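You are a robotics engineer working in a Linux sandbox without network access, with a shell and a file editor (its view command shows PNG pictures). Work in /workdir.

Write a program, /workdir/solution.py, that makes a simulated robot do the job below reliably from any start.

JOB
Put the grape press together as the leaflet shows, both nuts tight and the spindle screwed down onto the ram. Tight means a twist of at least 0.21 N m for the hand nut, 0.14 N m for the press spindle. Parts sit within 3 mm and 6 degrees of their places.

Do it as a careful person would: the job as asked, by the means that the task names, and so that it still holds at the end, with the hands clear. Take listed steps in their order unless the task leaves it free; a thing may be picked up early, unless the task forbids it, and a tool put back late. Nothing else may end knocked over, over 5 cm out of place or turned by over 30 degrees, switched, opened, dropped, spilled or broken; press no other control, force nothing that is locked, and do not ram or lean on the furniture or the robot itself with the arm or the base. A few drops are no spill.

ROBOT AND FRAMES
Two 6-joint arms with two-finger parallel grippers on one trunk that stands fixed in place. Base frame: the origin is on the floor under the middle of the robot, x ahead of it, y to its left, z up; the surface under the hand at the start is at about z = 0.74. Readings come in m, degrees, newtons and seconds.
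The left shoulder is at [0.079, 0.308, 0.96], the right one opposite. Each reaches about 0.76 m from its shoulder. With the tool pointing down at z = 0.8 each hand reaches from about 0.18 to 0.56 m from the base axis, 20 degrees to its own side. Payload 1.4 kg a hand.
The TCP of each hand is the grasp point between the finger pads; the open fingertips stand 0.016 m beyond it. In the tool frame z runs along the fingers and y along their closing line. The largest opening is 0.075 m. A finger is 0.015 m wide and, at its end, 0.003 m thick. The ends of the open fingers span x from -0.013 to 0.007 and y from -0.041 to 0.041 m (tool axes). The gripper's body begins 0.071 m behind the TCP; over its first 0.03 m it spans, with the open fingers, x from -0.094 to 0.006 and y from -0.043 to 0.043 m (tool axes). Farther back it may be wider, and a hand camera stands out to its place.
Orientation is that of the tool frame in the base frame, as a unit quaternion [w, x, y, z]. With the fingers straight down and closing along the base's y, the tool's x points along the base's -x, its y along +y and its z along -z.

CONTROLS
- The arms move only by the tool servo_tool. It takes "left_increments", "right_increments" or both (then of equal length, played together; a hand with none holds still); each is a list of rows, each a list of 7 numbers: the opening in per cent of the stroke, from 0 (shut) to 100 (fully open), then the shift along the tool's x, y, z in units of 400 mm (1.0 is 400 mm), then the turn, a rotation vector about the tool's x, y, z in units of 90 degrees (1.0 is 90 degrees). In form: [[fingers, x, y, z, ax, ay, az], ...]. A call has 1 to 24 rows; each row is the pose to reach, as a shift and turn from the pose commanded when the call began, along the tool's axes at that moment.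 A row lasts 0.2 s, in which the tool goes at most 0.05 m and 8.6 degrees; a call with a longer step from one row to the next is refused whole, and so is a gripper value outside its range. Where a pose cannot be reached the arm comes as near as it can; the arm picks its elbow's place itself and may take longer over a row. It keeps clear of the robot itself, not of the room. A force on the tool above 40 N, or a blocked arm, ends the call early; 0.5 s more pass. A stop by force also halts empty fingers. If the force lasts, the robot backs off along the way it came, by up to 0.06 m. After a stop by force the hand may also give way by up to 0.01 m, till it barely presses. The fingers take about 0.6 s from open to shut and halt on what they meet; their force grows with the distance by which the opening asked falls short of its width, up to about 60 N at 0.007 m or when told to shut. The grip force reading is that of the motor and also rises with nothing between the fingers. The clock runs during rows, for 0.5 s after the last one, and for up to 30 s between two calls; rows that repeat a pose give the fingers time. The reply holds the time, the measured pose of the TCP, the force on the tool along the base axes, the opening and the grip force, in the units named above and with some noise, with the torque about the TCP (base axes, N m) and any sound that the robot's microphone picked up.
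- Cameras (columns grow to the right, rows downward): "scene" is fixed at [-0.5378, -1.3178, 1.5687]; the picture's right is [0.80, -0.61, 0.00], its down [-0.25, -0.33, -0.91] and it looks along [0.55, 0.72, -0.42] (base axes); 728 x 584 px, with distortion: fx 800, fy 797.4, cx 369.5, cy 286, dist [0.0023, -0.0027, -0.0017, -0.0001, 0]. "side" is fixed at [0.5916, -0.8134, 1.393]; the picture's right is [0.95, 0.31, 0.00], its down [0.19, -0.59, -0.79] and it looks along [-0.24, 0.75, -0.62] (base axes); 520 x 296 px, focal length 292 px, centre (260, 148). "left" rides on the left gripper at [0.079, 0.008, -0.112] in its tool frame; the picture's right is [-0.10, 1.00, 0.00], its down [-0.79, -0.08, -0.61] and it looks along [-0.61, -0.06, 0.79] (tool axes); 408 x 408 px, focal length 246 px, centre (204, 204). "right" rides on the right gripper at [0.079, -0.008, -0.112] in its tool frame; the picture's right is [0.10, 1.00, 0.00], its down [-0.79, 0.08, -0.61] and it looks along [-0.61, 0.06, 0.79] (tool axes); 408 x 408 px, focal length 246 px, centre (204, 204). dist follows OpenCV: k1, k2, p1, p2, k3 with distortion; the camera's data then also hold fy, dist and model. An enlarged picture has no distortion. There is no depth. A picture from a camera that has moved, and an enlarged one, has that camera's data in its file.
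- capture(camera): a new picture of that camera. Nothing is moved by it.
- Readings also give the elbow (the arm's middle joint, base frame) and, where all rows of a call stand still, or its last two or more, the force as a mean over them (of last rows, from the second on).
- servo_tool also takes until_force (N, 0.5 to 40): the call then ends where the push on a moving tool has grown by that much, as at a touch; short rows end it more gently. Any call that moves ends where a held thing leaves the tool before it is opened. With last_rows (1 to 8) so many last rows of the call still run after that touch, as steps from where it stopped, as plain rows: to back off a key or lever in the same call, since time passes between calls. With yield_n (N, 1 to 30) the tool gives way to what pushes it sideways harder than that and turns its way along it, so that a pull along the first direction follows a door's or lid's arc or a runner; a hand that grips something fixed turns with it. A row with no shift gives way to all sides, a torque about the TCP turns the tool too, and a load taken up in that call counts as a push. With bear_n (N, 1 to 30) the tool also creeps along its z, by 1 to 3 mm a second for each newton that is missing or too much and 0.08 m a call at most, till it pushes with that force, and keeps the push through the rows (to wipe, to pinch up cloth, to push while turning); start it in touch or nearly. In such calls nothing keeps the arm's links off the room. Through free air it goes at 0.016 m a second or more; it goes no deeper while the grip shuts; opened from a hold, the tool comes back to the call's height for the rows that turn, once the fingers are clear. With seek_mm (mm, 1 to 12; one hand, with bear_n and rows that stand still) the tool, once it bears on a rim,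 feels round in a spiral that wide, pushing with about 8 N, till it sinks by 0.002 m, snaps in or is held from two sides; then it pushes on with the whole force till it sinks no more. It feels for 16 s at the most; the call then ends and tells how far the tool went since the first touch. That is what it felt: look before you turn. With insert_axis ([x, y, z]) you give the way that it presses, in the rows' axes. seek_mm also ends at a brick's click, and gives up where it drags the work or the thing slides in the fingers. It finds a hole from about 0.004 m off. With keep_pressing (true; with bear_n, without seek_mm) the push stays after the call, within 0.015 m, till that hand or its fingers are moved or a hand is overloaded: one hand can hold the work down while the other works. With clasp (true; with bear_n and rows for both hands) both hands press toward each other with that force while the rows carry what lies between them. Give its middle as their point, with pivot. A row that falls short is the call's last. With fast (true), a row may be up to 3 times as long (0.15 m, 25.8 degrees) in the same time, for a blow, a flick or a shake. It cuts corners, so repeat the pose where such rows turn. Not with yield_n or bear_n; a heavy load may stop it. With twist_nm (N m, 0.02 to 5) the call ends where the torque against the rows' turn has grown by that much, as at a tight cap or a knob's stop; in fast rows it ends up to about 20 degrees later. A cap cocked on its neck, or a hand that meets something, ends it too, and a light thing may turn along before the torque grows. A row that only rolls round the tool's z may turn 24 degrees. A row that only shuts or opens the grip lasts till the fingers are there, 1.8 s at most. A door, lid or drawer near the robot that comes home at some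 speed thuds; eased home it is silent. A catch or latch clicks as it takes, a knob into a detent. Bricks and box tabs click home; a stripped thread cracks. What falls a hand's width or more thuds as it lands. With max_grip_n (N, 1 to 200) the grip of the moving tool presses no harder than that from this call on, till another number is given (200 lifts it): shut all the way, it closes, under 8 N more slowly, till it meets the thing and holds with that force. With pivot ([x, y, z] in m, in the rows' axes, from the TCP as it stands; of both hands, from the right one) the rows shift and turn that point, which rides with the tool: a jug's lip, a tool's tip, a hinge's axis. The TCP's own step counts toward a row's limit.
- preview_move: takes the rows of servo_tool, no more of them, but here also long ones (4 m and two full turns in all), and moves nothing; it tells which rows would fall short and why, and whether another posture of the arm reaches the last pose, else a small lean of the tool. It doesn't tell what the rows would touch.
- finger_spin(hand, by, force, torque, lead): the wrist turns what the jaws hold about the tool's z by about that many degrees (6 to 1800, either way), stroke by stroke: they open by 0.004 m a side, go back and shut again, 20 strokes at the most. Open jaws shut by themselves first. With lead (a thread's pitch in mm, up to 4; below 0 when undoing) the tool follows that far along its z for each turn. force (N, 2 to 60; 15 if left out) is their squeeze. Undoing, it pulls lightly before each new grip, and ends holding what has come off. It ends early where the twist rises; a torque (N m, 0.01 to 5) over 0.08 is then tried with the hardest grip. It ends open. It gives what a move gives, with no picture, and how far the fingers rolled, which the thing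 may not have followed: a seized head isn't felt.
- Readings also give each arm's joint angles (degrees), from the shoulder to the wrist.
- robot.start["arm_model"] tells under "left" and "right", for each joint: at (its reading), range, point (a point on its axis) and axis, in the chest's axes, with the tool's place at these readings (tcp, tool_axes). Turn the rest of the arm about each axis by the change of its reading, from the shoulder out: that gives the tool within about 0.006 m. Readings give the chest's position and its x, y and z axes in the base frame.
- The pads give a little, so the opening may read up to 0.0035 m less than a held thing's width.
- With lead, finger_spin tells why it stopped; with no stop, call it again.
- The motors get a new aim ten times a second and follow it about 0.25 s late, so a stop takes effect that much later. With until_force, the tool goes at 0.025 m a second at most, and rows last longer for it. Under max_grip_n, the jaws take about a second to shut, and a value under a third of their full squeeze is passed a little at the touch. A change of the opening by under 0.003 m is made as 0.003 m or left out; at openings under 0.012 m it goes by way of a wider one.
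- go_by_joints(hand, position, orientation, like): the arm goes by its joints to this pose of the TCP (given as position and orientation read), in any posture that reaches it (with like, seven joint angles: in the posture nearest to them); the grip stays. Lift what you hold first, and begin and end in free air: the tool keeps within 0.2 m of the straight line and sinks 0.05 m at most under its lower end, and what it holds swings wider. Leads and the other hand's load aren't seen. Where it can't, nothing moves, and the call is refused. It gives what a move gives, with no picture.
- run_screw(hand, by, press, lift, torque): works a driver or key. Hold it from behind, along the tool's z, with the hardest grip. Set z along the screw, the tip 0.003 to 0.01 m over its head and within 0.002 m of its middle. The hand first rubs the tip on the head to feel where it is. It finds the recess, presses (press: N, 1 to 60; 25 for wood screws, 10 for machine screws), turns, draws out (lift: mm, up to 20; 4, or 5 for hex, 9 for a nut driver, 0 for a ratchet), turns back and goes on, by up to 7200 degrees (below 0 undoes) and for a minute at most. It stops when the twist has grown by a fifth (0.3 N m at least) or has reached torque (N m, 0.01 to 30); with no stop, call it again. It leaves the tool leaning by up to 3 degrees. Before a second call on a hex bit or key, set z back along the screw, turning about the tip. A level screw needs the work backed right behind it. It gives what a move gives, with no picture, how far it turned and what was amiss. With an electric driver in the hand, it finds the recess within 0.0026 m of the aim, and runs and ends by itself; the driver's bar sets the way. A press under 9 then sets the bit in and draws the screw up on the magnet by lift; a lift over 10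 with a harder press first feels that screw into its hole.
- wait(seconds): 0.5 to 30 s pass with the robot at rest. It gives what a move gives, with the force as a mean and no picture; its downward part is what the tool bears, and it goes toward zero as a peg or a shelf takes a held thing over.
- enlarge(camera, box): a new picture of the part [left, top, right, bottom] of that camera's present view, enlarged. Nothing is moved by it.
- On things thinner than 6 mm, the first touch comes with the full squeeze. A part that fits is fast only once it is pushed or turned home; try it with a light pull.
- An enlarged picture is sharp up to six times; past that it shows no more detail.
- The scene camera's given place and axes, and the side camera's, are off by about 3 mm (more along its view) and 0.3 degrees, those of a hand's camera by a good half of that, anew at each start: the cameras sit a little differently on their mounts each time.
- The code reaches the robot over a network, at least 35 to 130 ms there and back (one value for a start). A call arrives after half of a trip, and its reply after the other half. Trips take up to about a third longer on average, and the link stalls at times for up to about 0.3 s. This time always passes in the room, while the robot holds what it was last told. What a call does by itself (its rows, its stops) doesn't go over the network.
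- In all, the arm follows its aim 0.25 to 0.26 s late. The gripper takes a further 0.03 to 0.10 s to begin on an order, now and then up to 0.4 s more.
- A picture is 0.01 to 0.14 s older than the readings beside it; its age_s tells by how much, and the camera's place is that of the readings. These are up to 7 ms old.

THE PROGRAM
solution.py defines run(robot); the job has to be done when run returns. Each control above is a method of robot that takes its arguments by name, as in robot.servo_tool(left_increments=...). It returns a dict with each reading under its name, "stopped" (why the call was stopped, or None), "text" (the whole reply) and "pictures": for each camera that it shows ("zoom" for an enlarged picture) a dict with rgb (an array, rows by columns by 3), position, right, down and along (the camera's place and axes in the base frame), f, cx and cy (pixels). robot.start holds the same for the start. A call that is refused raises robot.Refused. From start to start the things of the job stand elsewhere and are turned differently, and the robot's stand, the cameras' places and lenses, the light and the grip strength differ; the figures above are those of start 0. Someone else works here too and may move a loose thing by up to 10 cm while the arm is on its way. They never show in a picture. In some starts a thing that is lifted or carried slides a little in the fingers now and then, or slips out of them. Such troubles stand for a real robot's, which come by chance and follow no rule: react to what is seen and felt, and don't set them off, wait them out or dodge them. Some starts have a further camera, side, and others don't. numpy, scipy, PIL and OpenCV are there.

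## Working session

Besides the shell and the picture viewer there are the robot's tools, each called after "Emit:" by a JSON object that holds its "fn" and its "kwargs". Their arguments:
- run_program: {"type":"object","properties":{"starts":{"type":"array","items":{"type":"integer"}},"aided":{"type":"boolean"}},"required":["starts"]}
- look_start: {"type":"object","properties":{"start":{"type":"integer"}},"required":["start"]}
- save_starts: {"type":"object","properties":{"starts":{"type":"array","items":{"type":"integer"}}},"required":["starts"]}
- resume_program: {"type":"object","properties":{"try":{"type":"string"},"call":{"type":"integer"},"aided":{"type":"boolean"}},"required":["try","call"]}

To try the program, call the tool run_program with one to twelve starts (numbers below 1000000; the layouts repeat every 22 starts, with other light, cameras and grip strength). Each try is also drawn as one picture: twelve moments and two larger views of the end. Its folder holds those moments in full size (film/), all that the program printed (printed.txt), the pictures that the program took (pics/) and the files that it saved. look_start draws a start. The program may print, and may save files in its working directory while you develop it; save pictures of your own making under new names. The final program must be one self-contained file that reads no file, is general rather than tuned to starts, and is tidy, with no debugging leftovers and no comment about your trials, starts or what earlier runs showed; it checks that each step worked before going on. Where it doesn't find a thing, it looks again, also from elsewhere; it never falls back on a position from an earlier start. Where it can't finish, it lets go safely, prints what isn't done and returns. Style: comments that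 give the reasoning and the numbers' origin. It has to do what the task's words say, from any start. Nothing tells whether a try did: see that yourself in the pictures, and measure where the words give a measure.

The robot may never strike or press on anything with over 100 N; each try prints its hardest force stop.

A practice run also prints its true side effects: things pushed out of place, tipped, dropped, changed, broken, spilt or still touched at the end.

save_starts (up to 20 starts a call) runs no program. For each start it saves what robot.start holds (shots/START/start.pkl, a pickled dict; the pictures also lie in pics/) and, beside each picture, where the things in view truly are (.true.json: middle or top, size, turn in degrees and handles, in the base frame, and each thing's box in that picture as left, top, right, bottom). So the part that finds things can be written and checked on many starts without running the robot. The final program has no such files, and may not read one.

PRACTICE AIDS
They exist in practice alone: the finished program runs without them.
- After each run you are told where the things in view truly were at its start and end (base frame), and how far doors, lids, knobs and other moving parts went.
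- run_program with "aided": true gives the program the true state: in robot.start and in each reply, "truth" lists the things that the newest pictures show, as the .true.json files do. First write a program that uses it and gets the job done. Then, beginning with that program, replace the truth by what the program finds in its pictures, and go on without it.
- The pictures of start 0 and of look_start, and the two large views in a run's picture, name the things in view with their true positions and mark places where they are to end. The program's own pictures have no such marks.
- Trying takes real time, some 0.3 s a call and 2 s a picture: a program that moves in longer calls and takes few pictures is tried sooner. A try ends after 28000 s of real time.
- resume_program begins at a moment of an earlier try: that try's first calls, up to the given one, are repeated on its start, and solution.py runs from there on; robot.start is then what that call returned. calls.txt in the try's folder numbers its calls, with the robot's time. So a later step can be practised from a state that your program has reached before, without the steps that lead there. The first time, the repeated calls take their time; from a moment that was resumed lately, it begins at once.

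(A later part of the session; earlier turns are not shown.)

```bash
cd /workdir && cat src/f_belief.py src/g_world.py
```

```text
# ---------------------------------------------------------------------------
# One Kalman filter holds the errors of the arms, the cameras and the things together. The
# readings are off by millimetres and degrees, so every picture also calibrates the arm.
# ---------------------------------------------------------------------------
class Frame:
    """A pose relative to a parent frame (None: the base), known to within a small step along its own axes."""

    def __init__(self, belief, parent, local, doubt):
        self.belief, self.parent, self.local = belief, parent, local
        self.terms = belief.add(self, doubt)

    @property
    def pose(self):
        return self.local if self.parent is None else self.parent.pose @ self.local

    def motions(self):
        """How each of the filter's terms would move this frame, told in the base frame."""
        M = self.belief.motions(self.parent)
        M[:, self.terms] += adjoint(self.pose)
        return M

    def correct(self, error):
        self.local = moved(self.local, error)


class Hand(Frame):
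    """Where an arm's tool truly is: each joint's reading is off by a fixed part and one that wanders with posture."""

    FIXED, WANDER, BACKLASH = 1.2 * DEG, 0.2 * DEG, 0.03 * DEG

    def __init__(self, belief, arm):
        super().__init__(belief, None, None, np.diag(np.repeat([self.FIXED, self.WANDER], 6)) ** 2)
        self.arm, self.errors, self.aged_at = arm, np.zeros(12), arm.q

    @property
    def offset(self):
        return self.errors[:6] + self.errors[6:]

    @property
    def q(self):
        return self.arm.q + self.offset

    @property
    def pose(self):
        return self.arm.tool(self.q)

    def motions(self):
        M = self.belief.motions(None)
        M[:, self.terms] = np.tile(adjoint(shift(*self.pose[:3, 3])) @ self.arm.jacobian(self.q), 2)
        return M

    def correct(self, error):
        self.errors += error

    def age(self):
        """Forgets the wandering part as far as the arm has moved; a joint that has stirred may have backlash."""
        travel = np.abs(self.arm.q - self.aged_at)
        self.aged_at = self.arm.q
        kept = math.exp(-norm(travel) / (120 * DEG))
        terms, P = np.arange(self.terms.start + 6, self.terms.stop), self.belief.doubt
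        self.errors[6:] *= kept
        P[terms] *= kept
        P[:, terms] *= kept
        P[terms, terms] += (1 - kept ** 2) * self.WANDER ** 2 + np.minimum(travel / 4, self.BACKLASH) ** 2


class Belief:
    def __init__(self):
        self.frames, self.doubt = [], np.zeros((0, 0))

    def add(self, frame, doubt):
        terms = slice(len(self.doubt), len(self.doubt) + len(doubt))
        self.doubt = np.pad(self.doubt, (0, len(doubt)))
        self.doubt[terms, terms] = doubt
        self.frames.append(frame)
        return terms

    def motions(self, frame):
        return np.zeros((6, len(self.doubt))) if frame is None else frame.motions()

    def between(self, frame, other):
        """The frame's pose in the other's, and how the filter's terms move it along its own axes."""
        pose = frame.pose
        H = adjoint(inv(pose)) @ (frame.motions() - self.motions(other))
        return pose if other is None else inv(other.pose) @ pose, H

    def doubt_between(self, frame, other):
        H = self.between(frame, other)[1]
        return H @ self.doubt @ H.T

    def loosen(self, frame, doubt):
        self.doubt[frame.terms, frame.terms] += doubt

    def restart(self, frame, parent, local, doubt):
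        frame.parent, frame.local = parent, local
        self.doubt[frame.terms] = self.doubt[:, frame.terms] = 0
        self.loosen(frame, doubt)

    def attach(self, frame, parent):
        """Lets the frame ride on another parent from now on."""
        local, H = self.between(frame, parent)
        frame.parent, frame.local = parent, local
        change = np.eye(len(self.doubt))
        change[frame.terms] = H
        self.doubt = change @ self.doubt @ change.T

    def fuse(self, frame, other, pose, weight, pull=0):
        """Takes in that the frame lies at `pose` in the other's, with that inverse covariance."""
        total = np.zeros(len(self.doubt))
        for _ in range(2):
            expected, H = self.between(frame, other)
            gain = self.doubt @ H.T @ np.linalg.inv(np.eye(6) + weight @ H @ self.doubt @ H.T)
            errors = gain @ (weight @ (step_to(expected, pose) + H @ total) + pull)
            for each in self.frames:
                each.correct((errors - total)[each.terms])
            total = errors
        self.doubt -= gain @ weight @ H @ self.doubt
        self.doubt = (self.doubt + self.doubt.T) / 2


# ---------------------------------------------------------------------------
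# The world: finding the things and keeping track of them
# ---------------------------------------------------------------------------
ARM_REACH = 0.80        # nothing of the job lies farther from both shoulders
HALF_TURN = turn(Z * math.pi)
FINEST = 4000           # pixels a metre; the shapes aren't true enough for larger pictures


def along_own(pose, doubt, axes):
    """A covariance given along other axes and about their origin, told along the pose's own."""
    A = adjoint(inv(pose) @ axes)
    return A @ doubt @ A.T


class Thing(Frame):
    def __init__(self, belief, kind):
        super().__init__(belief, None, UPRIGHT, np.zeros((6, 6)))
        self.kind, self.shape = kind, kind.shape
        self.known = False      # whether it has been found, and not lost since
        self.socket = None      # the place that it sits in, unless that is the bare table

    @property
    def middle(self):
        return apply(self.pose, self.shape.middle)

    @property
    def root(self):
        """The thing at the bottom of those that it sits on."""
        return self.parent.root if isinstance(self.parent, Thing) else self

    @property
    def held(self):
        return self.known and isinstance(self.parent, Hand)

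    @property
    def place(self):
        """Where it is, as a Socket with the way out of it."""
        if self.socket:
            return Socket(self.parent, self.kind, inv(self.parent.pose) @ self.kind.stance(self.pose),
                          self.socket.stops / MM, self.socket.guided)
        return Socket(None, self.kind, self.kind.stance(self.pose))

    @property
    def grip(self):
        """The Grip that it is truly held in, with a round thing's roll taken out."""
        pose = inv(self.local)
        roll = math.atan2(pose[0, 1], pose[1, 1]) * self.kind.round
        return Grip(turn(Z * roll) @ pose, self.parent.arm.opening)

    def play(self, mm, degrees):
        """The covariance of sliding so far: any way in the fingers, else across the table."""
        if not self.held:
            mm, degrees = (X + Y) * mm, Z * degrees
        return along_own(self.pose, spread(mm, degrees), shift(*self.middle))


def over(depth):
    """The stops for a part that a rod or hole takes over `depth` mm above its seat."""
    return (0, depth + 11, 2.5), (0, depth + 3, 0.8)


class Socket:
    """A place for a kind of part: on the press, in a holder or, with no owner, on the table.

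    `stops` are the points on the way in at which to look and correct: mm along its x, mm upward, and how
    near the part has to be there. A `guided` part is led by a rod or hole from the last stop on.
    """

    def __init__(self, owner, kind, local, stops=((0, 25, 6), (0, 7, 4)), guided=False):
        self.owner, self.kind, self.local, self.guided = owner, kind, local, guided
        self.stops = np.array(stops) * MM

    @property
    def pose(self):
        return self.owner.pose @ self.local if self.owner else self.local

    @property
    def way(self):
        """The stops as shifts in the base frame."""
        return self.stops[:, :2] @ (self.pose[:3, [0, 2]].T if self.owner else np.array([X, Z]))

    def miss(self, thing):
        """The step from this place to the thing, leaving out turns that make no difference."""
        step = min((step_to(self.pose @ S, thing.pose) for S in self.kind.turns), key=lambda s: norm(s[3:]))
        step[5] *= not self.kind.round
        return step


class Camera(Frame):
    def __init__(self, belief, hand, picture):
        self.given = inv(hand.arm.read) @ camera_pose(picture)
        super().__init__(belief, hand, self.given, spread(2, 0.25))
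        self.name, self.whole = hand.arm.side, View.of(picture)
        # The gripper's body, low in the middle of the picture, is a neutral grey.
        height, width = picture["rgb"].shape[:2]
        body = picture["rgb"][3 * height // 4:, 3 * width // 8:5 * width // 8].mean(axis=(0, 1))
        self.balance = body.mean() / body


class World:
    def __init__(self, robot):
        self.robot, self.belief = robot, Belief()
        self.hands = [Hand(self.belief, Arm(robot, side)) for side in ("left", "right")]
        self.cameras = {hand: Camera(self.belief, hand, robot.start["pictures"][hand.arm.side]) for hand in self.hands}
        self.things = [Thing(self.belief, kind) for kind in KINDS for _ in range(kind.count)]
        self.trunk = trunk_shape(), shift(*robot.start["chest position"])
        holder, stand = self.one(HOLDER), self.one(TUBE_STAND)
        self.racks = [Socket(stand, TUBE, shift(0, y * MM, PEG_FOOT * MM), over(PEG_TOP - PEG_FOOT), True)
                      for y in (-PEG_Y, PEG_Y)]
        self.racks += [Socket(holder, STAPLE, shift(x * MM, 0, (HOLDER_TOP - LEG) * MM), over(LEG), True)
                       for x in STAPLE_HOLES]
        self.racks += [Socket(holder, SPINDLE, shift(SPINDLE_HOLE * MM, 0, 4 * MM), over(HOLDER_TOP - 4), True)]

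    def all(self, kind):
        return [thing for thing in self.things if thing.kind is kind]

    def one(self, kind):
        return self.all(kind)[0]

    def known(self, but=()):
        return [thing for thing in self.things if thing.known and thing not in but]

    def sitter(self, socket):
        return next((thing for thing in self.known() if thing.socket is socket), None)

    def grasp(self, hand, thing, grip):
        """The pads bring a part to their middle and square it up; along them it stays where it was."""
        error = min((step_to(thing.place.pose @ S @ grip.pose, hand.pose) for S in thing.kind.turns), key=norm)
        squared = error * [0, 1, 0, 1, 0, 1]
        self.belief.attach(thing, hand)
        thing.local, thing.socket = moved(UPRIGHT, squared) @ thing.local, None
        doubt = spread(1, (2.5, 2, 2.5)) + np.outer(squared, squared) / 3
        self.belief.loosen(thing, along_own(thing.pose, doubt, hand.pose))
        hand.arm.carry(thing.kind.mass, apply(thing.local, thing.shape.middle))

    def release(self, thing, place):
        self.belief.attach(thing, place.owner)
        thing.socket = place if place.owner else None
        self.belief.loosen(thing, spread(1.5, 1.5))

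    # --- pictures

    def picture(self, camera, points=None):
        """A new View: the whole picture, or enlarged to the given points in the base frame."""
        if points is None:
            picture = self.robot.capture(camera=camera.name)["pictures"][camera.name]
        else:
            whole, points = camera.whole, apply(inv(camera.pose), points)
            pixels = np.clip(whole.project(points), 0, whole.size)
            low, high = pixels.min(axis=0), pixels.max(axis=0)
            least = max(1 / 6, whole.focal / max(points[:, 2].mean(), 0.1) / FINEST)
            size = np.floor(whole.size * np.clip(((high - low) / whole.size).max(), least, 1))
            corner = np.round(np.clip((low + high - size) / 2, 0, whole.size - size))
            box = [int(v) for v in (*corner, *(corner + size))]
            picture = self.robot.enlarge(camera=camera.name, box=box)["pictures"]["zoom"]
        # The camera's place has more digits than the hand's reading.
        arm = camera.parent.arm
        arm.read = camera_pose(picture) @ inv(camera.given)
        arm.q = arm.joints(arm.read)
        for hand in self.hands:
            hand.age()
        return View.of(picture, camera.balance)

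    def robot_balls(self, camera):
        """The balls of both arms in a camera's frame, without those round the camera itself."""
        centres, radii = map(np.concatenate, zip(*(hand.arm.balls(hand.q, hand.arm.opening) for hand in self.hands)))
        centres = apply(inv(camera.pose), centres)
        ahead = centres[:, 2] > radii + 0.012
        return centres[ahead], radii[ahead] + 0.8 * MM

    def cover(self, camera, shape, pose, but=()):
        """A test of which points (camera's frame) on a shape are hidden by the robot or by other things."""
        middle, to_camera = apply(pose, shape.middle), inv(camera.pose)

        def in_the_way(centres, radii):
            along = np.clip(centres @ middle / (middle @ middle), 0, 1)
            return lengths(centres - along[..., None] * middle) < radii + shape.radius + 0.03

        centres, radii = self.robot_balls(camera)
        near = in_the_way(centres, radii)
        centres, radii = centres[near], radii[near]
        solids = [(thing.shape, to_camera @ thing.pose) for thing in self.known(but)]
        solids = [(s, inv(T)) for s, T in solids if in_the_way(apply(T, s.middle), s.extent)]

        def hidden(points):
            along = np.clip(points @ centres.T / (points ** 2).sum(axis=1)[:, None], 0, 1)
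            covered = (lengths(centres - along[..., None] * points[:, None]) < radii).any(axis=1)
            for solid, T in solids:
                covered |= solid.hides(apply(T, points), T[:3, 3])
            return covered
        return hidden

    def fit(self, view, camera, thing, extra=0, near=None):
        """The best Fit of a thing, searched for as widely as it is in doubt and by `extra` more, or just `near` a pose."""
        guess, shape = inv(camera.pose) @ thing.pose, thing.shape
        doubt = self.belief.doubt_between(thing, camera) + extra
        start, reach = (guess, None) if near is None else (near, 1.5 * MM)
        hidden = self.cover(camera, shape, start, [thing])
        if thing.kind is DISH and view.focal / norm(start[:3, 3]) > 800:     # its holes are then 3 pixels wide
            return SieveFit(view, shape, guess, doubt, hidden, start)
        unrolled = np.diag([1, 1, 1, 1, 1, 0.01 if thing.kind.round else 1])
        lobed = thing.kind.round and thing.kind.period and doubt[5, 5] > (5 * DEG) ** 2
        rolls = np.arange(-2, 2) * thing.kind.period / 4 * DEG if lobed else [0]
        fits = [Fit(view, shape, guess, doubt, hidden, pose @ turn(Z * roll), reach)
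                for pose, roll in itertools.product(variants(view, shape, start, unrolled @ doubt @ unrolled), rolls)]
        return max(fits, key=lambda fit: fit.merit)

    def take(self, fit, frame, camera):
        """Takes a Fit into the filter. Shapes and edges are true only to tenths of a mm, and less in depth."""
        middle = shift(*fit.shape.middle)
        sight = (inv(middle) @ inv(fit.pose))[:3, 3]
        floor = spread(0.15, 0.15 + 0.02 / fit.shape.radius)
        floor[:3, :3] += np.outer(sight, sight) * (0.002 + 0.12 * MM / fit.shape.radius) ** 2
        # An edge that is 0.25 mm off is so along some 20 mm, however many pixels show it.
        trust = 1 / (1 + (0.25 * MM * fit.scale) ** 2 * min(0.02, fit.shape.radius) * fit.scale / 8)
        trust = 1 if isinstance(fit, SieveFit) else trust
        soften = trust * np.linalg.inv(np.eye(6) + trust * fit.weight @ along_own(UPRIGHT, floor, middle))
        weight = soften @ fit.weight
        step = step_to(inv(camera.pose) @ frame.pose, fit.pose)
        surprise = step @ np.linalg.solve(np.eye(6) + weight @ self.belief.doubt_between(frame, camera), weight) @ step
        if surprise > 25 and isinstance(frame, Thing):
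            # Five times the doubt: the thing has moved, and the arm mustn't be blamed for it.
            step = adjoint(inv(middle)) @ step
            self.belief.loosen(frame, frame.play(norm(step[:3]) / MM, norm(step[3:]) / DEG))
        self.belief.fuse(frame, camera, fit.pose, weight, soften @ fit.pull)

    def track(self, view, camera, thing):
        """Measures a thing in a picture. True if it was seen, False if it is plainly gone, else None."""
        points = apply(inv(camera.pose) @ thing.pose, thing.shape.skin)
        if not (view.inside(view.project(points)) & (points[:, 2] > 0.02)).any():
            return None
        fit = self.fit(view, camera, thing, spread(0.7, 0.5))
        if thing.kind is DISH and not isinstance(fit, SieveFit):
            return None
        plain = fit.share > 0.6 or (thing.held and fit.share > 0.25)
        if plain and not fit.sure:
            wider = self.fit(view, camera, thing, thing.play(6, 7) + spread(0.7, 0.5))
            fit = wider if wider.merit > fit.merit + 0.1 and wider.support > 0.7 else fit
        if fit.pixels > 50 and fit.support > 0.58 and fit.colour > 0.55:
            self.take(fit, thing, camera)
            return True
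        near = norm(points.mean(axis=0)) < 0.38
        return False if plain and near and (fit.support < 0.4 or fit.colour < 0.4) else None

    def see_fingers(self, view, camera):
        """Finds how the camera truly sits on its hand, from the fingers in its picture."""
        hand, shape = camera.parent, fingers_shape(camera.parent.arm.opening)
        guess = inv(camera.local)
        solids = [(thing.shape, inv(thing.pose) @ camera.pose) for thing in self.known()]
        fit = Fit(view, shape, guess, self.belief.doubt_between(hand, camera) + spread(0.3, 0.1),
                  lambda points: np.any([s.hides(apply(T, points), T[:3, 3]) for s, T in solids] + [points[:, 2] < 0], axis=0))
        if fit.support > 0.7 and fit.share > 0.7:
            self.take(fit, hand, camera)

    def look(self, hand, things=(), closely=None):
        """Measures all that the hand's camera shows, then `things` again, enlarged to the points `closely`.

        Returns those of them that were seen. Loose things that are plainly gone are forgotten.
        """
        camera = self.cameras[hand]
        view = self.picture(camera)
        if not any(thing.held for thing in self.things):
            self.see_fingers(view, camera)
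        seen = set()
        for thing in self.known():
            # The same view errs the same way again, so older pictures mustn't outweigh the newest.
            self.belief.loosen(thing, thing.play(0.2, 0.2) if thing.held else thing.play(0.1, 0.03))
            found = self.track(view, camera, thing)
            seen |= {thing} if found else set()
            if found is False and not thing.held and not thing.socket:
                thing.known = False
        if closely is not None:
            view = self.picture(camera, closely)
            seen |= {thing for thing in things if thing.known and self.track(view, camera, thing)}
        return seen

    # --- searching

    def clashes(self, kind, pose, camera):
        """Whether a thing at this pose would lie inside a known one, or mostly behind them."""
        points, eye = apply(pose, kind.shape.spots[:80]), camera.pose[:3, 3]
        inside, behind = np.zeros((2, len(points)), bool)
        for other in self.known():
            T = inv(other.pose)
            if norm(other.middle - pose[:3, 3]) < other.shape.extent + 2 * kind.shape.radius + 0.2:
                inside |= other.shape.distance(apply(T, points)) < 1.5 * MM
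                behind |= other.shape.hides(apply(T, points), apply(T, eye))
        return inside.mean() > 0.15 or behind.mean() > 0.6

    def propose(self, view, camera, kind):
        """Poses on the table at which the picture suggests a thing of this kind, the likeliest first."""
        shape, to_camera, eye = kind.shape, inv(camera.pose), camera.pose[:3, 3]
        pitch = max(0.04, 0.6 * shape.radius)
        poses = kind.lying(12 if shape.radius > 0.04 else 20)
        cells = np.array([(x, y, 0) for x in np.arange(-0.4, 0.95, pitch) for y in np.arange(-1.1, 1.1, pitch)])
        away = np.min([lengths((cells - hand.arm.base)[:, :2]) for hand in self.hands], axis=0)
        cells = cells[away < ARM_REACH + shape.extent / 2]
        middles = apply(to_camera, cells + apply(poses[0], shape.middle))
        scales = view.focal / np.maximum(middles[:, 2], 1e-3)
        shown = view.inside(view.project(middles), -scales[:, None] * pitch / 2)
        shown &= (middles[:, 2] > 0.12) & (lengths(middles) < 0.8)
        found = []
        for cell, middle, scale in zip(cells[shown], middles[shown], scales[shown]):
            level = view.reduced(shape.radius * scale / 26)
            scale *= level.focal / view.focal
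            reach = min(math.ceil(0.62 * pitch * scale), WIDEST_SCAN)
            near = int(reach + 0.7 * shape.radius * scale)
            x, y = np.maximum(np.round(level.project(middle)).astype(int) - near, 0)
            around = level.layers[:, y:y + 2 * near, x:x + 2 * near]
            cue = around[SLANTS + kind.stuff] * (around[:SLANTS].max(axis=0) > 0.3 if kind.stuff >= PALE else 1)
            if cue.sum() < 0.08 * (shape.radius * scale) ** 2:
                continue
            for pose in poses:
                guess = to_camera @ shift(*cell) @ pose
                edges, colour = scan(level, shape, guess, reach)
                scores = edges + 0.4 * colour
                found.append((scores.max(), pose, shifted(level, shape, guess, scores)))
        proposals = []
        for score, pose, guess in sorted(found, key=lambda entry: -entry[0])[:80]:
            middle, ray = apply(pose, shape.middle), apply(camera.pose @ guess, shape.middle) - eye
            pose = shift(*(eye + ray * (middle - eye)[2] / ray[2] - middle)) @ pose
            again = any(norm(gap(pose, other) * [1, 1, 1, 0.1, 0.1, 0.1]) < 0.012 for other in proposals)
            if score > 0.4 and len(proposals) < 8 and not again and not self.clashes(kind, pose, camera):
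                proposals.append(pose)
        return proposals

    def suppose(self, thing, pose, socket=None, mm=8, degrees=4):
        """Starts the thing's estimate afresh, in a socket or on the table, free to have slid and turned so far."""
        owner = socket and socket.owner
        thing.socket = socket
        self.belief.restart(thing, owner, inv(owner.pose) @ pose if owner else pose, spread(0.3, 0.3))
        rolling = spread(0, Z * 20 * thing.kind.round)
        self.belief.loosen(thing, rolling + (spread(1, 1) if socket else thing.play(mm, degrees)))

    def search(self, hand):
        """Looks in the hand's picture for the things that are missing."""
        camera = self.cameras[hand]
        view = self.picture(camera)
        for centre, radius in zip(*self.robot_balls(camera)):
            cv2.circle(view.blind, np.round(view.project(centre)).astype(int).tolist(),
                       int(view.focal * radius / centre[2]) + 2, 1.0, -1)
        for kind in KINDS:
            missing = [thing for thing in self.all(kind) if not thing.known]
            # A tube on its peg looks like one on the table farther off, so its stand has to be known first.
            if not missing or (kind is TUBE and not self.one(TUBE_STAND).known):
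                continue
            options = [(s.pose, s) for s in self.racks if s.kind is kind and s.owner.known and not self.sitter(s)]
            options += [(pose, None) for pose in self.propose(view, camera, kind)]
            hints = []
            for pose, socket in options:
                self.suppose(missing[0], pose, socket)
                fit = self.fit(view, camera, missing[0])
                # A corner of one white block looks like a corner of the other.
                whole = fit.share > (0.85 if kind in (HOLDER, TUBE_STAND) else 0.5)
                if whole and fit.support > 0.65 and fit.colour > 0.6:
                    hints.append((fit, pose, socket))
            hints.sort(key=lambda hint: -hint[0].merit)
            while hints and missing:
                first = hints[0][0].pose
                rivals = [hint for hint in hints if norm(np.cross(unit(apply(first, kind.shape.middle)),
                                                                  apply(hint[0].pose, kind.shape.middle))) < 0.03]
                hints = [hint for hint in hints if not any(hint is rival for rival in rivals)]
                if not self.clashes(kind, camera.pose @ first, camera) and self.confirm(missing[0], camera, rivals):
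                    missing.pop(0)

    def confirm(self, thing, camera, rivals):
        """Accepts the best of rival readings of one spot, if an enlarged picture bears it out."""
        corners = apply(camera.pose @ rivals[0][0].pose, thing.shape.skin)
        view = self.picture(camera, np.vstack([corners + 0.006, corners - 0.006]))
        closer = []
        for fit, pose, socket in rivals[:5]:
            self.suppose(thing, pose, socket)
            closer.append((self.fit(view, camera, thing, near=fit.pose), pose, socket))
        fit, pose, socket = max(closer, key=lambda hint: hint[0].merit + 0.1 * bool(hint[2]))
        if thing.kind in (PAN, HOLDER):
            # Only a spout or some holes tell these from their half turn.
            self.suppose(thing, pose @ HALF_TURN)
            turned = self.fit(view, camera, thing, near=fit.pose @ HALF_TURN)
            if abs(turned.support - fit.support) < 0.03:
                return False
            fit, pose = (turned, pose @ HALF_TURN) if turned.support > fit.support else (fit, pose)
        thing.known = fit.support > 0.7 and fit.colour > 0.6
        if thing.known:
            self.suppose(thing, pose, socket, 50, 20)
            self.take(fit, thing, camera)
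        return thing.known
```

```bash
cd /workdir && cat src/h_plan.py src/i_work.py
```

```text
# ---------------------------------------------------------------------------
# Planning: which hand takes a part how, where it changes grip, and how the arm gets there
# ---------------------------------------------------------------------------
ROOM = 20 * MM          # kept on the way; the arm strays by up to half as much from its path
GAP = 12 * MM           # how much wider than a part the fingers open
REACH_IN = 35 * MM      # from this far back the fingers go in straight
REGRIP = 2.5            # the cost of setting a part down and taking it up again


class Surroundings:
    """All that an arm has to keep clear of, leaving out the things in `but`."""

    def __init__(self, world, hand, but=()):
        self.hand = hand
        self.solids = [world.trunk] + [(thing.shape, thing.pose) for thing in world.known(but) if not thing.held]
        other = next(h for h in world.hands if h is not hand)
        self.other = [balls[FINGERS:] for balls in other.arm.balls(other.q, other.arm.opening)]

    def balls(self, q, opening):
        """The arm's balls; those of body and links, which were measured more coarsely, are made larger."""
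        centres, radii = self.hand.arm.balls(q, opening)
        return centres, radii + np.where(np.arange(len(radii)) < FINGERS, 0, radii / 5)

    @staticmethod
    def distance(centres, radii, solids):
        """The least distance of each set of balls from the solids, up to a little over ROOM."""
        least = np.full(centres.shape[:-1], 1.5 * ROOM)
        radii = np.broadcast_to(radii, least.shape)
        for shape, pose in solids:
            local = apply(inv(pose), centres)
            near = np.maximum(shape.bounds[0] - local, local - shape.bounds[1]).max(axis=-1) < radii + least
            least[near] = np.minimum(least[near], shape.distance(local[near]) - radii[near])
        return least.min(axis=-1)

    def clearance(self, q, opening, held=None):
        """How far the arm and what it holds are from everything else, for a stack of postures."""
        centres, radii = self.balls(q, opening)
        apart = (lengths(centres[:, FINGERS:, None] - self.other[0]) - self.other[1]).min(axis=-1) - radii[FINGERS:]
        if held:
            T = self.hand.arm.tool(q) @ held.local
            centres = np.concatenate([centres, held.shape.skin @ T[:, :3, :3].swapaxes(1, 2) + T[:, None, :3, 3]], axis=1)
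            radii = np.r_[radii, np.zeros(len(held.shape.skin))]
        return np.minimum.reduce([self.distance(centres, radii, self.solids), apart.min(axis=-1),
                                  (centres[..., 2] - radii).min(axis=-1) - TABLE])

    def path(self, goal, opening, held=None):
        """Postures to go through from the present one to the goal: straight if that is clear, else by higher ones."""
        arm, ends = self.hand.arm, np.array([self.hand.q, goal])
        raised = [(1 - share) * ends[0] + share * ends[1] + np.array([0, -back, fold, back - fold - tip, 0, 0]) * DEG
                  for share in (0, 0.5, 1) for back in (6, 14, 28, 45) for fold in (-12, 5, 25) for tip in (0, 20)]
        nodes = np.vstack([ends, np.clip(raised, LOWEST + 3 * DEG, HIGHEST - 3 * DEG)])
        tight, places = self.clearance(ends, opening, held), arm.tool(ends)[:, :3, 3]

        def clear(q, room):
            # Next to its ends the way may be as narrow as they are.
            away = lengths(arm.tool(q)[:, None, :3, 3] - places)
            return self.clearance(q, opening, held) > np.minimum(room, (tight - 1.5 * MM + 0.15 * away).min(axis=1))

        for room in (ROOM, ROOM / 2):
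            free = nodes[clear(nodes, room)]
            costs = lengths((free[:, None] - free) * [1, 1, 1, 0.6, 0.5, 0.3]) + 0.2
            tried = set()
            while len(tried) < 150:
                total, before = shortest_path(costs, indices=0, return_predecessors=True)
                if total[1] == np.inf:
                    break
                way = [1]
                while way[0]:
                    way.insert(0, before[way[0]])
                legs = [leg for leg in zip(way, way[1:]) if leg not in tried]
                if not legs:
                    return list(free[way[1:]])
                i, j = legs[0]
                tried.add((i, j))
                if not clear(np.linspace(free[i], free[j], 3 + int(norm(free[j] - free[i]) / (2.5 * DEG))), room).all():
                    costs[i, j] = costs[j, i] = np.inf
        raise Trouble(f"the {arm.side} arm finds no clear way")


class Planner:
    def __init__(self, world):
        self.world = world

    def rate(self, hand, thing, place, grips, roughly=False, spare=1.0):
        """The cost of each grip on the thing at a place, for each of its equal turns; inf where it won't do.

        `roughly` asks only whether the arm reaches; `spare` scales the margins asked for.
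        """
        tools = place.pose @ thing.kind.turns @ np.array([grip.pose for grip in grips])[:, None]
        # The pads are to lie beside the part, not over and under it.
        askew = np.abs(tools[..., 2, 1])
        costs = np.where(askew < 0.6, 4 * askew + [[grip.cost] for grip in grips], np.inf)
        fit = np.nonzero(costs < np.inf)
        # The empty hand comes and goes along its fingers, the part along the place's way.
        poses = [tools[fit] @ shift(0, 0, -back) for back in ((0,) if roughly else (0, 0.4 * REACH_IN, REACH_IN))]
        poses += [shift(*stop) @ tools[fit] for stop in place.way[:1 if roughly else None]]
        q = hand.arm.joints(np.stack(poses, axis=1))
        loose = slack(q - hand.offset).min(axis=1)
        # A stretched arm is softer, and a wrist bent far sideways follows less well.
        stretch = ramp(q[:, 0, 2], 75 * DEG, LOWEST[2]) + (q[:, 0, 4] / HIGHEST[4]) ** 2
        own = np.where(loose > spare * 2.5 * DEG, stretch + 2 * ramp(loose, 14 * DEG, 2.5 * DEG) ** 2, np.inf)
        if not roughly:
            around = Surroundings(self.world, hand, [thing])
            widths = np.array([grip.width for grip in grips])[fit[0]]
            for width in set(widths):
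                some = (widths == width) & (own < np.inf)
                centres, radii = around.balls(q[some], width + GAP)
                room = around.distance(centres, radii, around.solids).min(axis=1, initial=1)
                # The open fingers also have to get past the part itself, which looks the same at every turn.
                itself = around.distance(centres[:, :3], radii, [(thing.shape, place.pose)]).min(axis=1, initial=1)
                table = (centres[:, 0, :, 2] - radii).min(axis=1, initial=1) - TABLE
                own[some] += np.where(np.minimum.reduce([room, itself, table]) > (spare - 0.5) * 3 * MM,
                                      3 * ramp(room, 14 * MM, 0) ** 2, np.inf)
        costs[fit] += own
        return costs

    def spare_places(self, thing):
        """Where the thing can be set down between grips: in its holder, or on the table amid the other things."""
        kind, others = thing.kind, self.world.known([thing])
        places = [rack for rack in self.world.racks
                  if rack.kind is kind and rack.owner.known and self.world.sitter(rack) in (None, thing)]
        points = np.vstack([apply(other.pose, other.shape.skin) for other in self.world.known() if not other.held])
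        table = cv2.convexHull(points[points[:, 2] < TABLE + 0.03, :2].astype(np.float32))
        cells = np.array([(x, y, 0) for x in np.arange(0.22, 0.66, 0.035) for y in np.arange(-0.45, 0.75, 0.035)
                          if cv2.pointPolygonTest(table, (float(x), float(y)), True) > 0.6 * kind.shape.radius])
        solids = [(other.shape, other.pose) for other in others]
        for pose in kind.lying(30, kind.rests[:1]):
            room = Surroundings.distance(apply(pose, kind.shape.skin[:60]) + cells[:, None], 0, solids)
            places += [Socket(None, kind, shift(*cell) @ pose) for cell in cells[room > ROOM]]
        return places

    def takes(self, thing, shunned):
        """For each hand and grip: the cost of taking the thing where it is, and the Grip to go in with."""
        place, grips, found = thing.place, thing.kind.grips, []
        for hand in self.world.hands:
            found += zip(self.rate(hand, thing, place, grips).min(axis=1), grips)
        if min(cost for cost, _ in found) > 4:
            for k, (hand, grip) in enumerate(itertools.product(self.world.hands, grips)):
                costs = self.rate(hand, thing, place, grip.makeshifts, spare=0.6).min(axis=1) + 1
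                if costs.min() < found[k][0]:
                    found[k] = costs.min(), grip.makeshifts[costs.argmin()]
        return [(cost + 4 * shunned.count((hand, grip.square)), grip)
                for (cost, grip), hand in zip(found, np.repeat(self.world.hands, len(grips)))]

    def route(self, thing, goal, shunned=()):
        """The first leg of the best way to the goal: the hand, its Grip, the place to go to, and the whole cost.

        Each pair in `shunned` is a hand and a Grip that have failed on this thing.
        """
        kind, hands = thing.kind, self.world.hands
        holds = list(itertools.product(hands, kind.grips))
        if thing.held:
            first = [(np.inf, None)] * len(holds) + [(0, thing.grip)]
            holds.append((thing.parent, thing.grip))
        else:
            first = self.takes(thing, list(shunned))

        def row(place, roughly):
            costs = [self.rate(hand, thing, place, kind.grips, roughly).min(axis=1) for hand in hands]
            if thing.held:
                # A part that is in the hand already is worth narrower margins.
                costs.append(self.rate(thing.parent, thing, place, [holds[-1][1]], roughly, 0.4).min(axis=1))
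            return np.concatenate(costs) + (place is not goal) * (REGRIP + kind.wobble * (place.owner is None)) / 2

        taking = np.array([cost for cost, _ in first])
        places, costs = [goal], row(goal, False)[None]
        if (taking + costs[0]).min() > taking.min() + costs[0].min() + REGRIP or np.isinf(taking + costs[0]).all():
            places += self.spare_places(thing)
            costs = np.array([costs[0]] + [row(place, True) for place in places[1:]])
        # Places are checked for room only once the best way leads through them.
        checked = np.arange(len(places)) == 0
        while True:
            onward, steps = np.where(np.arange(len(places)) == 0, 0, np.inf), []
            for _ in range(3):
                totals = costs + onward[:, None]
                by_hold = totals.min(axis=0)
                steps.append((totals.argmin(axis=0), (costs + by_hold).argmin(axis=1)))
                onward[1:] = (costs + by_hold).min(axis=1)[1:]
            hold, total = (taking + by_hold).argmin(), (taking + by_hold).min()
            if total == np.inf:
                raise Trouble(f"no hand gets the {kind.name} to its place")
            way = [steps[-1][0][hold]]
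            for next_place, next_hold in steps[-2::-1]:
                way.append(next_place[next_hold[way[-1]]] if way[-1] else 0)
            if checked[way].all():
                return holds[hold][0], first[hold][1], places[way[0]], total
            for k in way:
                if not checked[k]:
                    costs[k], checked[k] = row(places[k], False), True
            # The longer the search, the more an unchecked place has to promise.
            costs[~checked] += 0.01

    def strokes(self, thing, thread):
        """The hand, the Grip and the turns to go through, clockwise, that screw a knob down in few and easy strokes."""
        kind, options = thing.kind, []
        wide = [Grip(grip.pose, min(grip.width + GAP, STROKE - GAP), grip.cost) for grip in kind.grips if grip.width > 0.03]
        ends = [Socket(None, kind, kind.stance(pose), [(0, 0, 0)]) for pose in (thing.pose, thread.pose)]
        for hand in self.world.hands:
            costs = np.maximum(*[self.rate(hand, thing, place, wide) for place in ends])
            for (grip, row), first, count in itertools.product(zip(wide, costs), range(len(kind.turns)), range(3, 14)):
                run = first - np.arange(count)
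                options.append((row[run].mean() + 12 / (count - 1), hand, grip, run * math.tau / len(kind.turns)))
        cost, *best = min(options, key=lambda option: option[0])
        if cost == np.inf:
            raise Trouble(f"no hand can turn the {kind.name}")
        return best


# ---------------------------------------------------------------------------
# What a hand can do
# ---------------------------------------------------------------------------
FULL_GRIP = 200         # as max_grip_n, no limit
PARKED = 62, 0.2, 1.03, 10
# Heading outward from the shoulder (degrees), distance, height and the tool's lean. At these heights
# the fingers pass over the tallest thing, the leaflet, whose top is at 1.0 m.
LOOKOUTS = ([(-25, 0.22, 1.0, 0), (-62, 0.24, 1.0, 3), (-45, 0.38, 1.05, 22), (-8, 0.38, 1.05, 22),
             (30, 0.38, 1.05, 22), (25, 0.22, 1.0, 0)],
            [(70, 0.22, 1.0, 0), (110, 0.2, 1.0, 0), (68, 0.38, 1.05, 22), (10, 0.47, 1.05, 25), (-28, 0.47, 1.05, 25),
             (-60, 0.36, 1.03, 12), (-40, 0.19, 1.0, -8), (0, 0.18, 1.0, -8)])


CREEP = 3.6 * MM       # a step in tight spots
LIGHT_GRIP = 10         # N; the pads then slip on a knob before the twist can do harm


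class Worker:
    def __init__(self, world, planner, hand):
        self.world, self.planner, self.hand, self.arm = world, planner, hand, hand.arm
        self.parked = False

    @property
    def held(self):
        return next((thing for thing in self.world.known() if thing.parent is self.hand), None)

    # --- moving

    def joints(self, poses):
        """What the joints read when the tool truly is at these poses."""
        q = self.arm.joints(np.array(poses)) - self.hand.offset
        if slack(q).min() < -2 * DEG:
            raise Trouble(f"the {self.arm.side} arm doesn't reach")
        self.parked = False
        return q

    def slide(self, T, step=10 * MM):
        """Takes the tool straight to a pose, by `step` a row. It strays by a few mm."""
        way = gap(self.hand.pose, T)
        count = math.ceil(max(norm(way[:3]), 0.15 * norm(way[3:]), 1e-6) / step)
        self.arm.follow(self.joints([nudged(self.hand.pose, way * (k + 1) / count) for k in range(count)]))

    def creep(self, T, way):
        """Takes the tool from `way` off a pose to that pose, in steps that each correct the last.

        Returns how far it is left behind. The arm is soft, so if something is in the way the tool just
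        lags, pushing with about a newton for every 3 mm; what is then learnt of its friction is void.
        """
        learnt, lag = (self.arm.band.copy(), self.arm.band_doubt.copy()), 0
        for share in np.linspace(1, 0, math.ceil(norm(way) / CREEP) + 1)[1:]:
            self.arm.step(self.joints(shift(*way * share) @ T))
            lag = gap(T, self.hand.pose)[:3] @ unit(way)
            if lag > share * norm(way) + 1.6 * CREEP:
                break
        self.arm.band, self.arm.band_doubt = learnt
        return lag

    def settle(self, T, within, tip=(0, 0, 0)):
        self.arm.settle(self.joints(T), within, tip)

    def travel(self, q):
        held, self.parked = self.held, False
        for via in Surroundings(self.world, self.hand).path(q, max(self.arm.opening, self.arm.width), held):
            self.arm.follow([via - self.hand.offset], 0.7 if held else 1.0)

    def roomy(self, T):
        """The nearest pose over T, straight up or up toward the shoulder, that has room to come and go."""
        inward = unit((self.arm.base - T[:3, 3]) * (X + Y))
        around, best = Surroundings(self.world, self.hand), []
        for way in (Z, Z + 0.5 * inward, Z + 1.5 * inward):
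            rises = np.arange(0, 0.12, 0.008) / norm(way)
            poses = np.array([shift(*way * rise) @ T for rise in rises])
            q = self.arm.joints(poses)
            room = around.clearance(q, max(self.arm.opening, self.arm.width), self.held)
            reached = slack(q - self.hand.offset) > min(2 * DEG, slack(q[0] - self.hand.offset) - DEG)
            passable = np.minimum.accumulate(reached & (room > min(room[0], 5 * MM) - 1.5 * MM))
            best += zip(np.minimum(room, ROOM)[passable] - 0.05 * rises[passable] * norm(way) ** 2, poses[passable])
        return max(best, key=lambda entry: entry[0])[1]

    def rise(self):
        T = self.roomy(self.hand.pose)
        if norm(gap(self.hand.pose, T)) > 4 * MM:
            self.slide(T)

    def posture(self, heading, distance, height, lean):
        yaw = self.arm.sign * heading * DEG
        place = self.arm.base[:2] + distance * radial(yaw / DEG)[:2]
        return self.arm.joints(placed(*place, height, yaw) @ turn(Y * (180 - lean) * DEG))

    def park(self):
        if not self.parked:
            self.rise()
            self.travel(self.posture(*PARKED))
            self.parked = True

    # --- looking

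    def study(self, thing, place=None):
        """Measures a thing closely, and with it what it is to be put on."""
        points = apply(thing.pose, thing.shape.skin)
        owner = place and place.owner
        base = {other for other in self.world.known([thing]) if owner and other.root is owner.root}
        if place and place.guided:
            points = np.vstack([points, points - Z * 0.02])
        seen = self.world.look(self.hand, base | {thing}, np.vstack([points + 0.012, points - 0.012]))
        if thing not in seen and thing.held:
            # It may have swung about the line between the pads.
            self.world.belief.loosen(thing, along_own(thing.pose, spread((4, 1, 4), (3, 12, 3)), self.hand.pose))
            seen = self.world.look(self.hand, base | {thing}, np.vstack([points + 0.025, points - 0.025]))
        if thing not in seen or (owner and not base & seen):
            raise Trouble(f"the {(owner if thing in seen else thing).kind.name} isn't seen where it should be")

    # --- taking and putting

    def best_turn(self, thing, place, grip):
        costs = self.planner.rate(self.hand, thing, place, [grip], spare=0.3)[0]
        if costs.min() == np.inf:
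            raise Trouble(f"no room for the hand at the {thing.kind.name}")
        return thing.kind.turns[costs.argmin()]

    def reach_for(self, thing, grip, spin):
        """Brings the open fingers round a thing. `spin` is the one of its equal turns to take it by."""
        def target(back):
            return thing.place.pose @ spin @ grip.pose @ shift(0, 0, -back)

        planned, known = target(0), self.world.known()
        self.arm.width = min(grip.width + GAP, STROKE)
        self.travel(self.arm.joints(self.roomy(target(REACH_IN))))
        self.study(thing)
        if len(self.world.known()) < len(known) or norm(gap(planned, target(0)) * [1, 1, 1, 0.1, 0.1, 0.1]) > 20 * MM:
            raise Trouble("something has been moved")
        self.slide(target(0.6 * REACH_IN))
        self.settle(target(0.6 * REACH_IN), 1.5 * MM)
        self.study(thing)
        self.slide(target(0), 5 * MM)
        self.settle(target(0), 1.2 * MM)

    def pick(self, thing, grip):
        place = thing.place
        spin = self.best_turn(thing, place, grip)
        self.reach_for(thing, grip, spin)
        self.arm.fingers(0, max_grip_n=FULL_GRIP)
        if abs(self.arm.opening - grip.square.width + 1.5 * MM) > 5 * MM:
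            self.let_go(grip.width)
            raise Trouble(f"the fingers didn't shut on the {thing.kind.name} as they should")
        self.world.grasp(self.hand, thing, grip.square)
        start = self.hand.pose
        for stop in place.way[::-1] if place.owner and not place.guided else place.way[:1]:
            self.slide(shift(*stop) @ start, 8 * MM)
        self.rise()
        self.study(thing)

    def let_go(self, width):
        """Opens the fingers and draws them back."""
        self.arm.carry(0)
        self.arm.relax()
        self.arm.fingers(width + GAP)
        self.slide(self.hand.pose @ shift(0, 0, -REACH_IN), 7 * MM)

    def put(self, thing, place):
        spin = self.best_turn(thing, place, thing.grip)

        def target(stop):
            return shift(*stop) @ place.pose @ spin @ thing.grip.pose

        def line_up(stop, within):
            for _ in range(4):
                self.study(thing, place)
                off = gap(self.hand.pose @ inv(thing.grip.pose), shift(*stop) @ place.pose @ spin)
                if max(norm(off[:2]), abs(off[2]) / 2, thing.shape.radius * abs(off[5]), 0.04 * norm(off[3:])) < within:
                    break
                self.settle(target(stop), 0.8 * within, thing.local[:3, 3])
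                # Over a short way the readings are as good as another look.
                if norm(off[:3]) < 3 * within:
                    break

        def go_in(aside):
            last = None
            for stop, within in zip(place.way, place.stops[:, 2]):
                stop = stop + aside * place.guided
                if last is None or norm(last - stop) > 15 * MM:
                    self.slide(target(stop), 8 * MM)
                    self.settle(target(stop), within, thing.local[:3, 3])
                elif self.creep(target(stop), last - stop) > CREEP:
                    return False
                line_up(stop, within)
                last = stop
            return self.lower(target(aside * place.guided), last - aside * place.guided)

        self.travel(self.arm.joints(self.roomy(target(place.way[0]))))
        self.study(thing, place)
        # What the pictures say may be a millimetre off, so later tries aim a little to each side.
        for aside in (0 * X, 0 * X, X, -X, Y, -Y):
            if go_in(aside * 1.2 * MM):
                break
            self.slide(shift(0, 0, 8 * MM) @ self.hand.pose, 4 * MM)
        else:
            self.slide(target(place.way[0]), 8 * MM)
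            raise Trouble(f"the {thing.kind.name} doesn't go down into its place")
        width = thing.grip.width
        self.world.release(thing, place)
        self.let_go(width)
        self.study(thing, place)
        self.rise()

    def lower(self, T, way):
        """Lowers a part from `way` over its seat until it stands on it. False if it is held up."""
        height = norm(way)
        if height > 25 * MM:
            if self.creep(shift(*way - Z * 3 * CREEP) @ T, Z * 3 * CREEP) > 1.3 * CREEP:
                return False
            # From here on the rod leads it.
            for height in np.linspace(height - 3 * CREEP, 5 * MM, 2 + int(height / 0.05))[1:]:
                self.slide(shift(*unit(way) * height) @ T, 6 * MM)
                if gap(T, self.hand.pose)[2] > height + 10 * MM:
                    return False
        beyond = 2.5 * MM
        return self.creep(shift(0, 0, -beyond) @ T, unit(way) * (height + beyond)) < beyond + 2.5 * MM

    # --- screwing

    def screw(self, thing, thread, grip, angles):
        """Turns a knob down its thread in strokes through `angles`, and tightens it."""
        def poses(angles):
            top, left = thing.place.pose, max(0, (inv(thread.pose) @ thing.pose)[2, 3])
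            axis = placed(*thread.pose[:2, 3], top[2, 3], yaw_of(top))
            return [axis @ placed(0, 0, -min(left, thread.pitch * abs(angle - angles[0]) / math.tau) * (angles[0] > angles[-1]), angle)
                    @ grip.pose for angle in angles]

        self.reach_for(thing, grip, turn(Z * angles[0]))
        for stroke in range(60):
            self.arm.fingers(0, max_grip_n=LIGHT_GRIP)
            before = self.hand.pose
            seated = self.arm.follow(self.joints(poses(angles)[1:]), twist_nm=0.15)
            reached = angles[np.argmin([norm(gap(T, self.hand.pose)[3:]) for T in poses(angles)])]
            say('stroke', stroke, seated, reached / DEG, self.arm.torque, self.arm.opening / MM, v6(gap(poses(angles)[list(angles).index(reached)], self.hand.pose)))
            thing.local = thing.local @ placed(0, 0, thread.pitch * (reached - angles[0]) / math.tau, reached - angles[0])
            self.world.belief.loosen(thing, spread(0.1, (0.1, 0.1, 20)))
            if seated:
                self.tighten(thing, thread)
                break
            self.arm.fingers(grip.width + GAP)
            self.arm.follow(self.joints(poses(angles[angles >= reached][::-1])))
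            if stroke % 3 == 2:
                self.study(thing, thread)
            self.settle(poses(angles)[0], 2.5 * MM)
        self.let_go(grip.width)
        self.study(thing, thread)
        self.rise()

    def tighten(self, thing, thread):
        self.arm.relax()
        self.arm.fingers(0, max_grip_n=45)
        for k in range(14):
            self.arm.jump(self.arm.joints(turn(-Z * 0.7 * DEG, self.arm.command[:3, 3]) @ self.arm.command))
            say('tighten', k, np.round(self.arm.torque, 2).tolist(), 'yaw %.2f' % (yaw_of(self.arm.read) / DEG))
            if abs(self.arm.torque[2]) > 0.6:
                break
```

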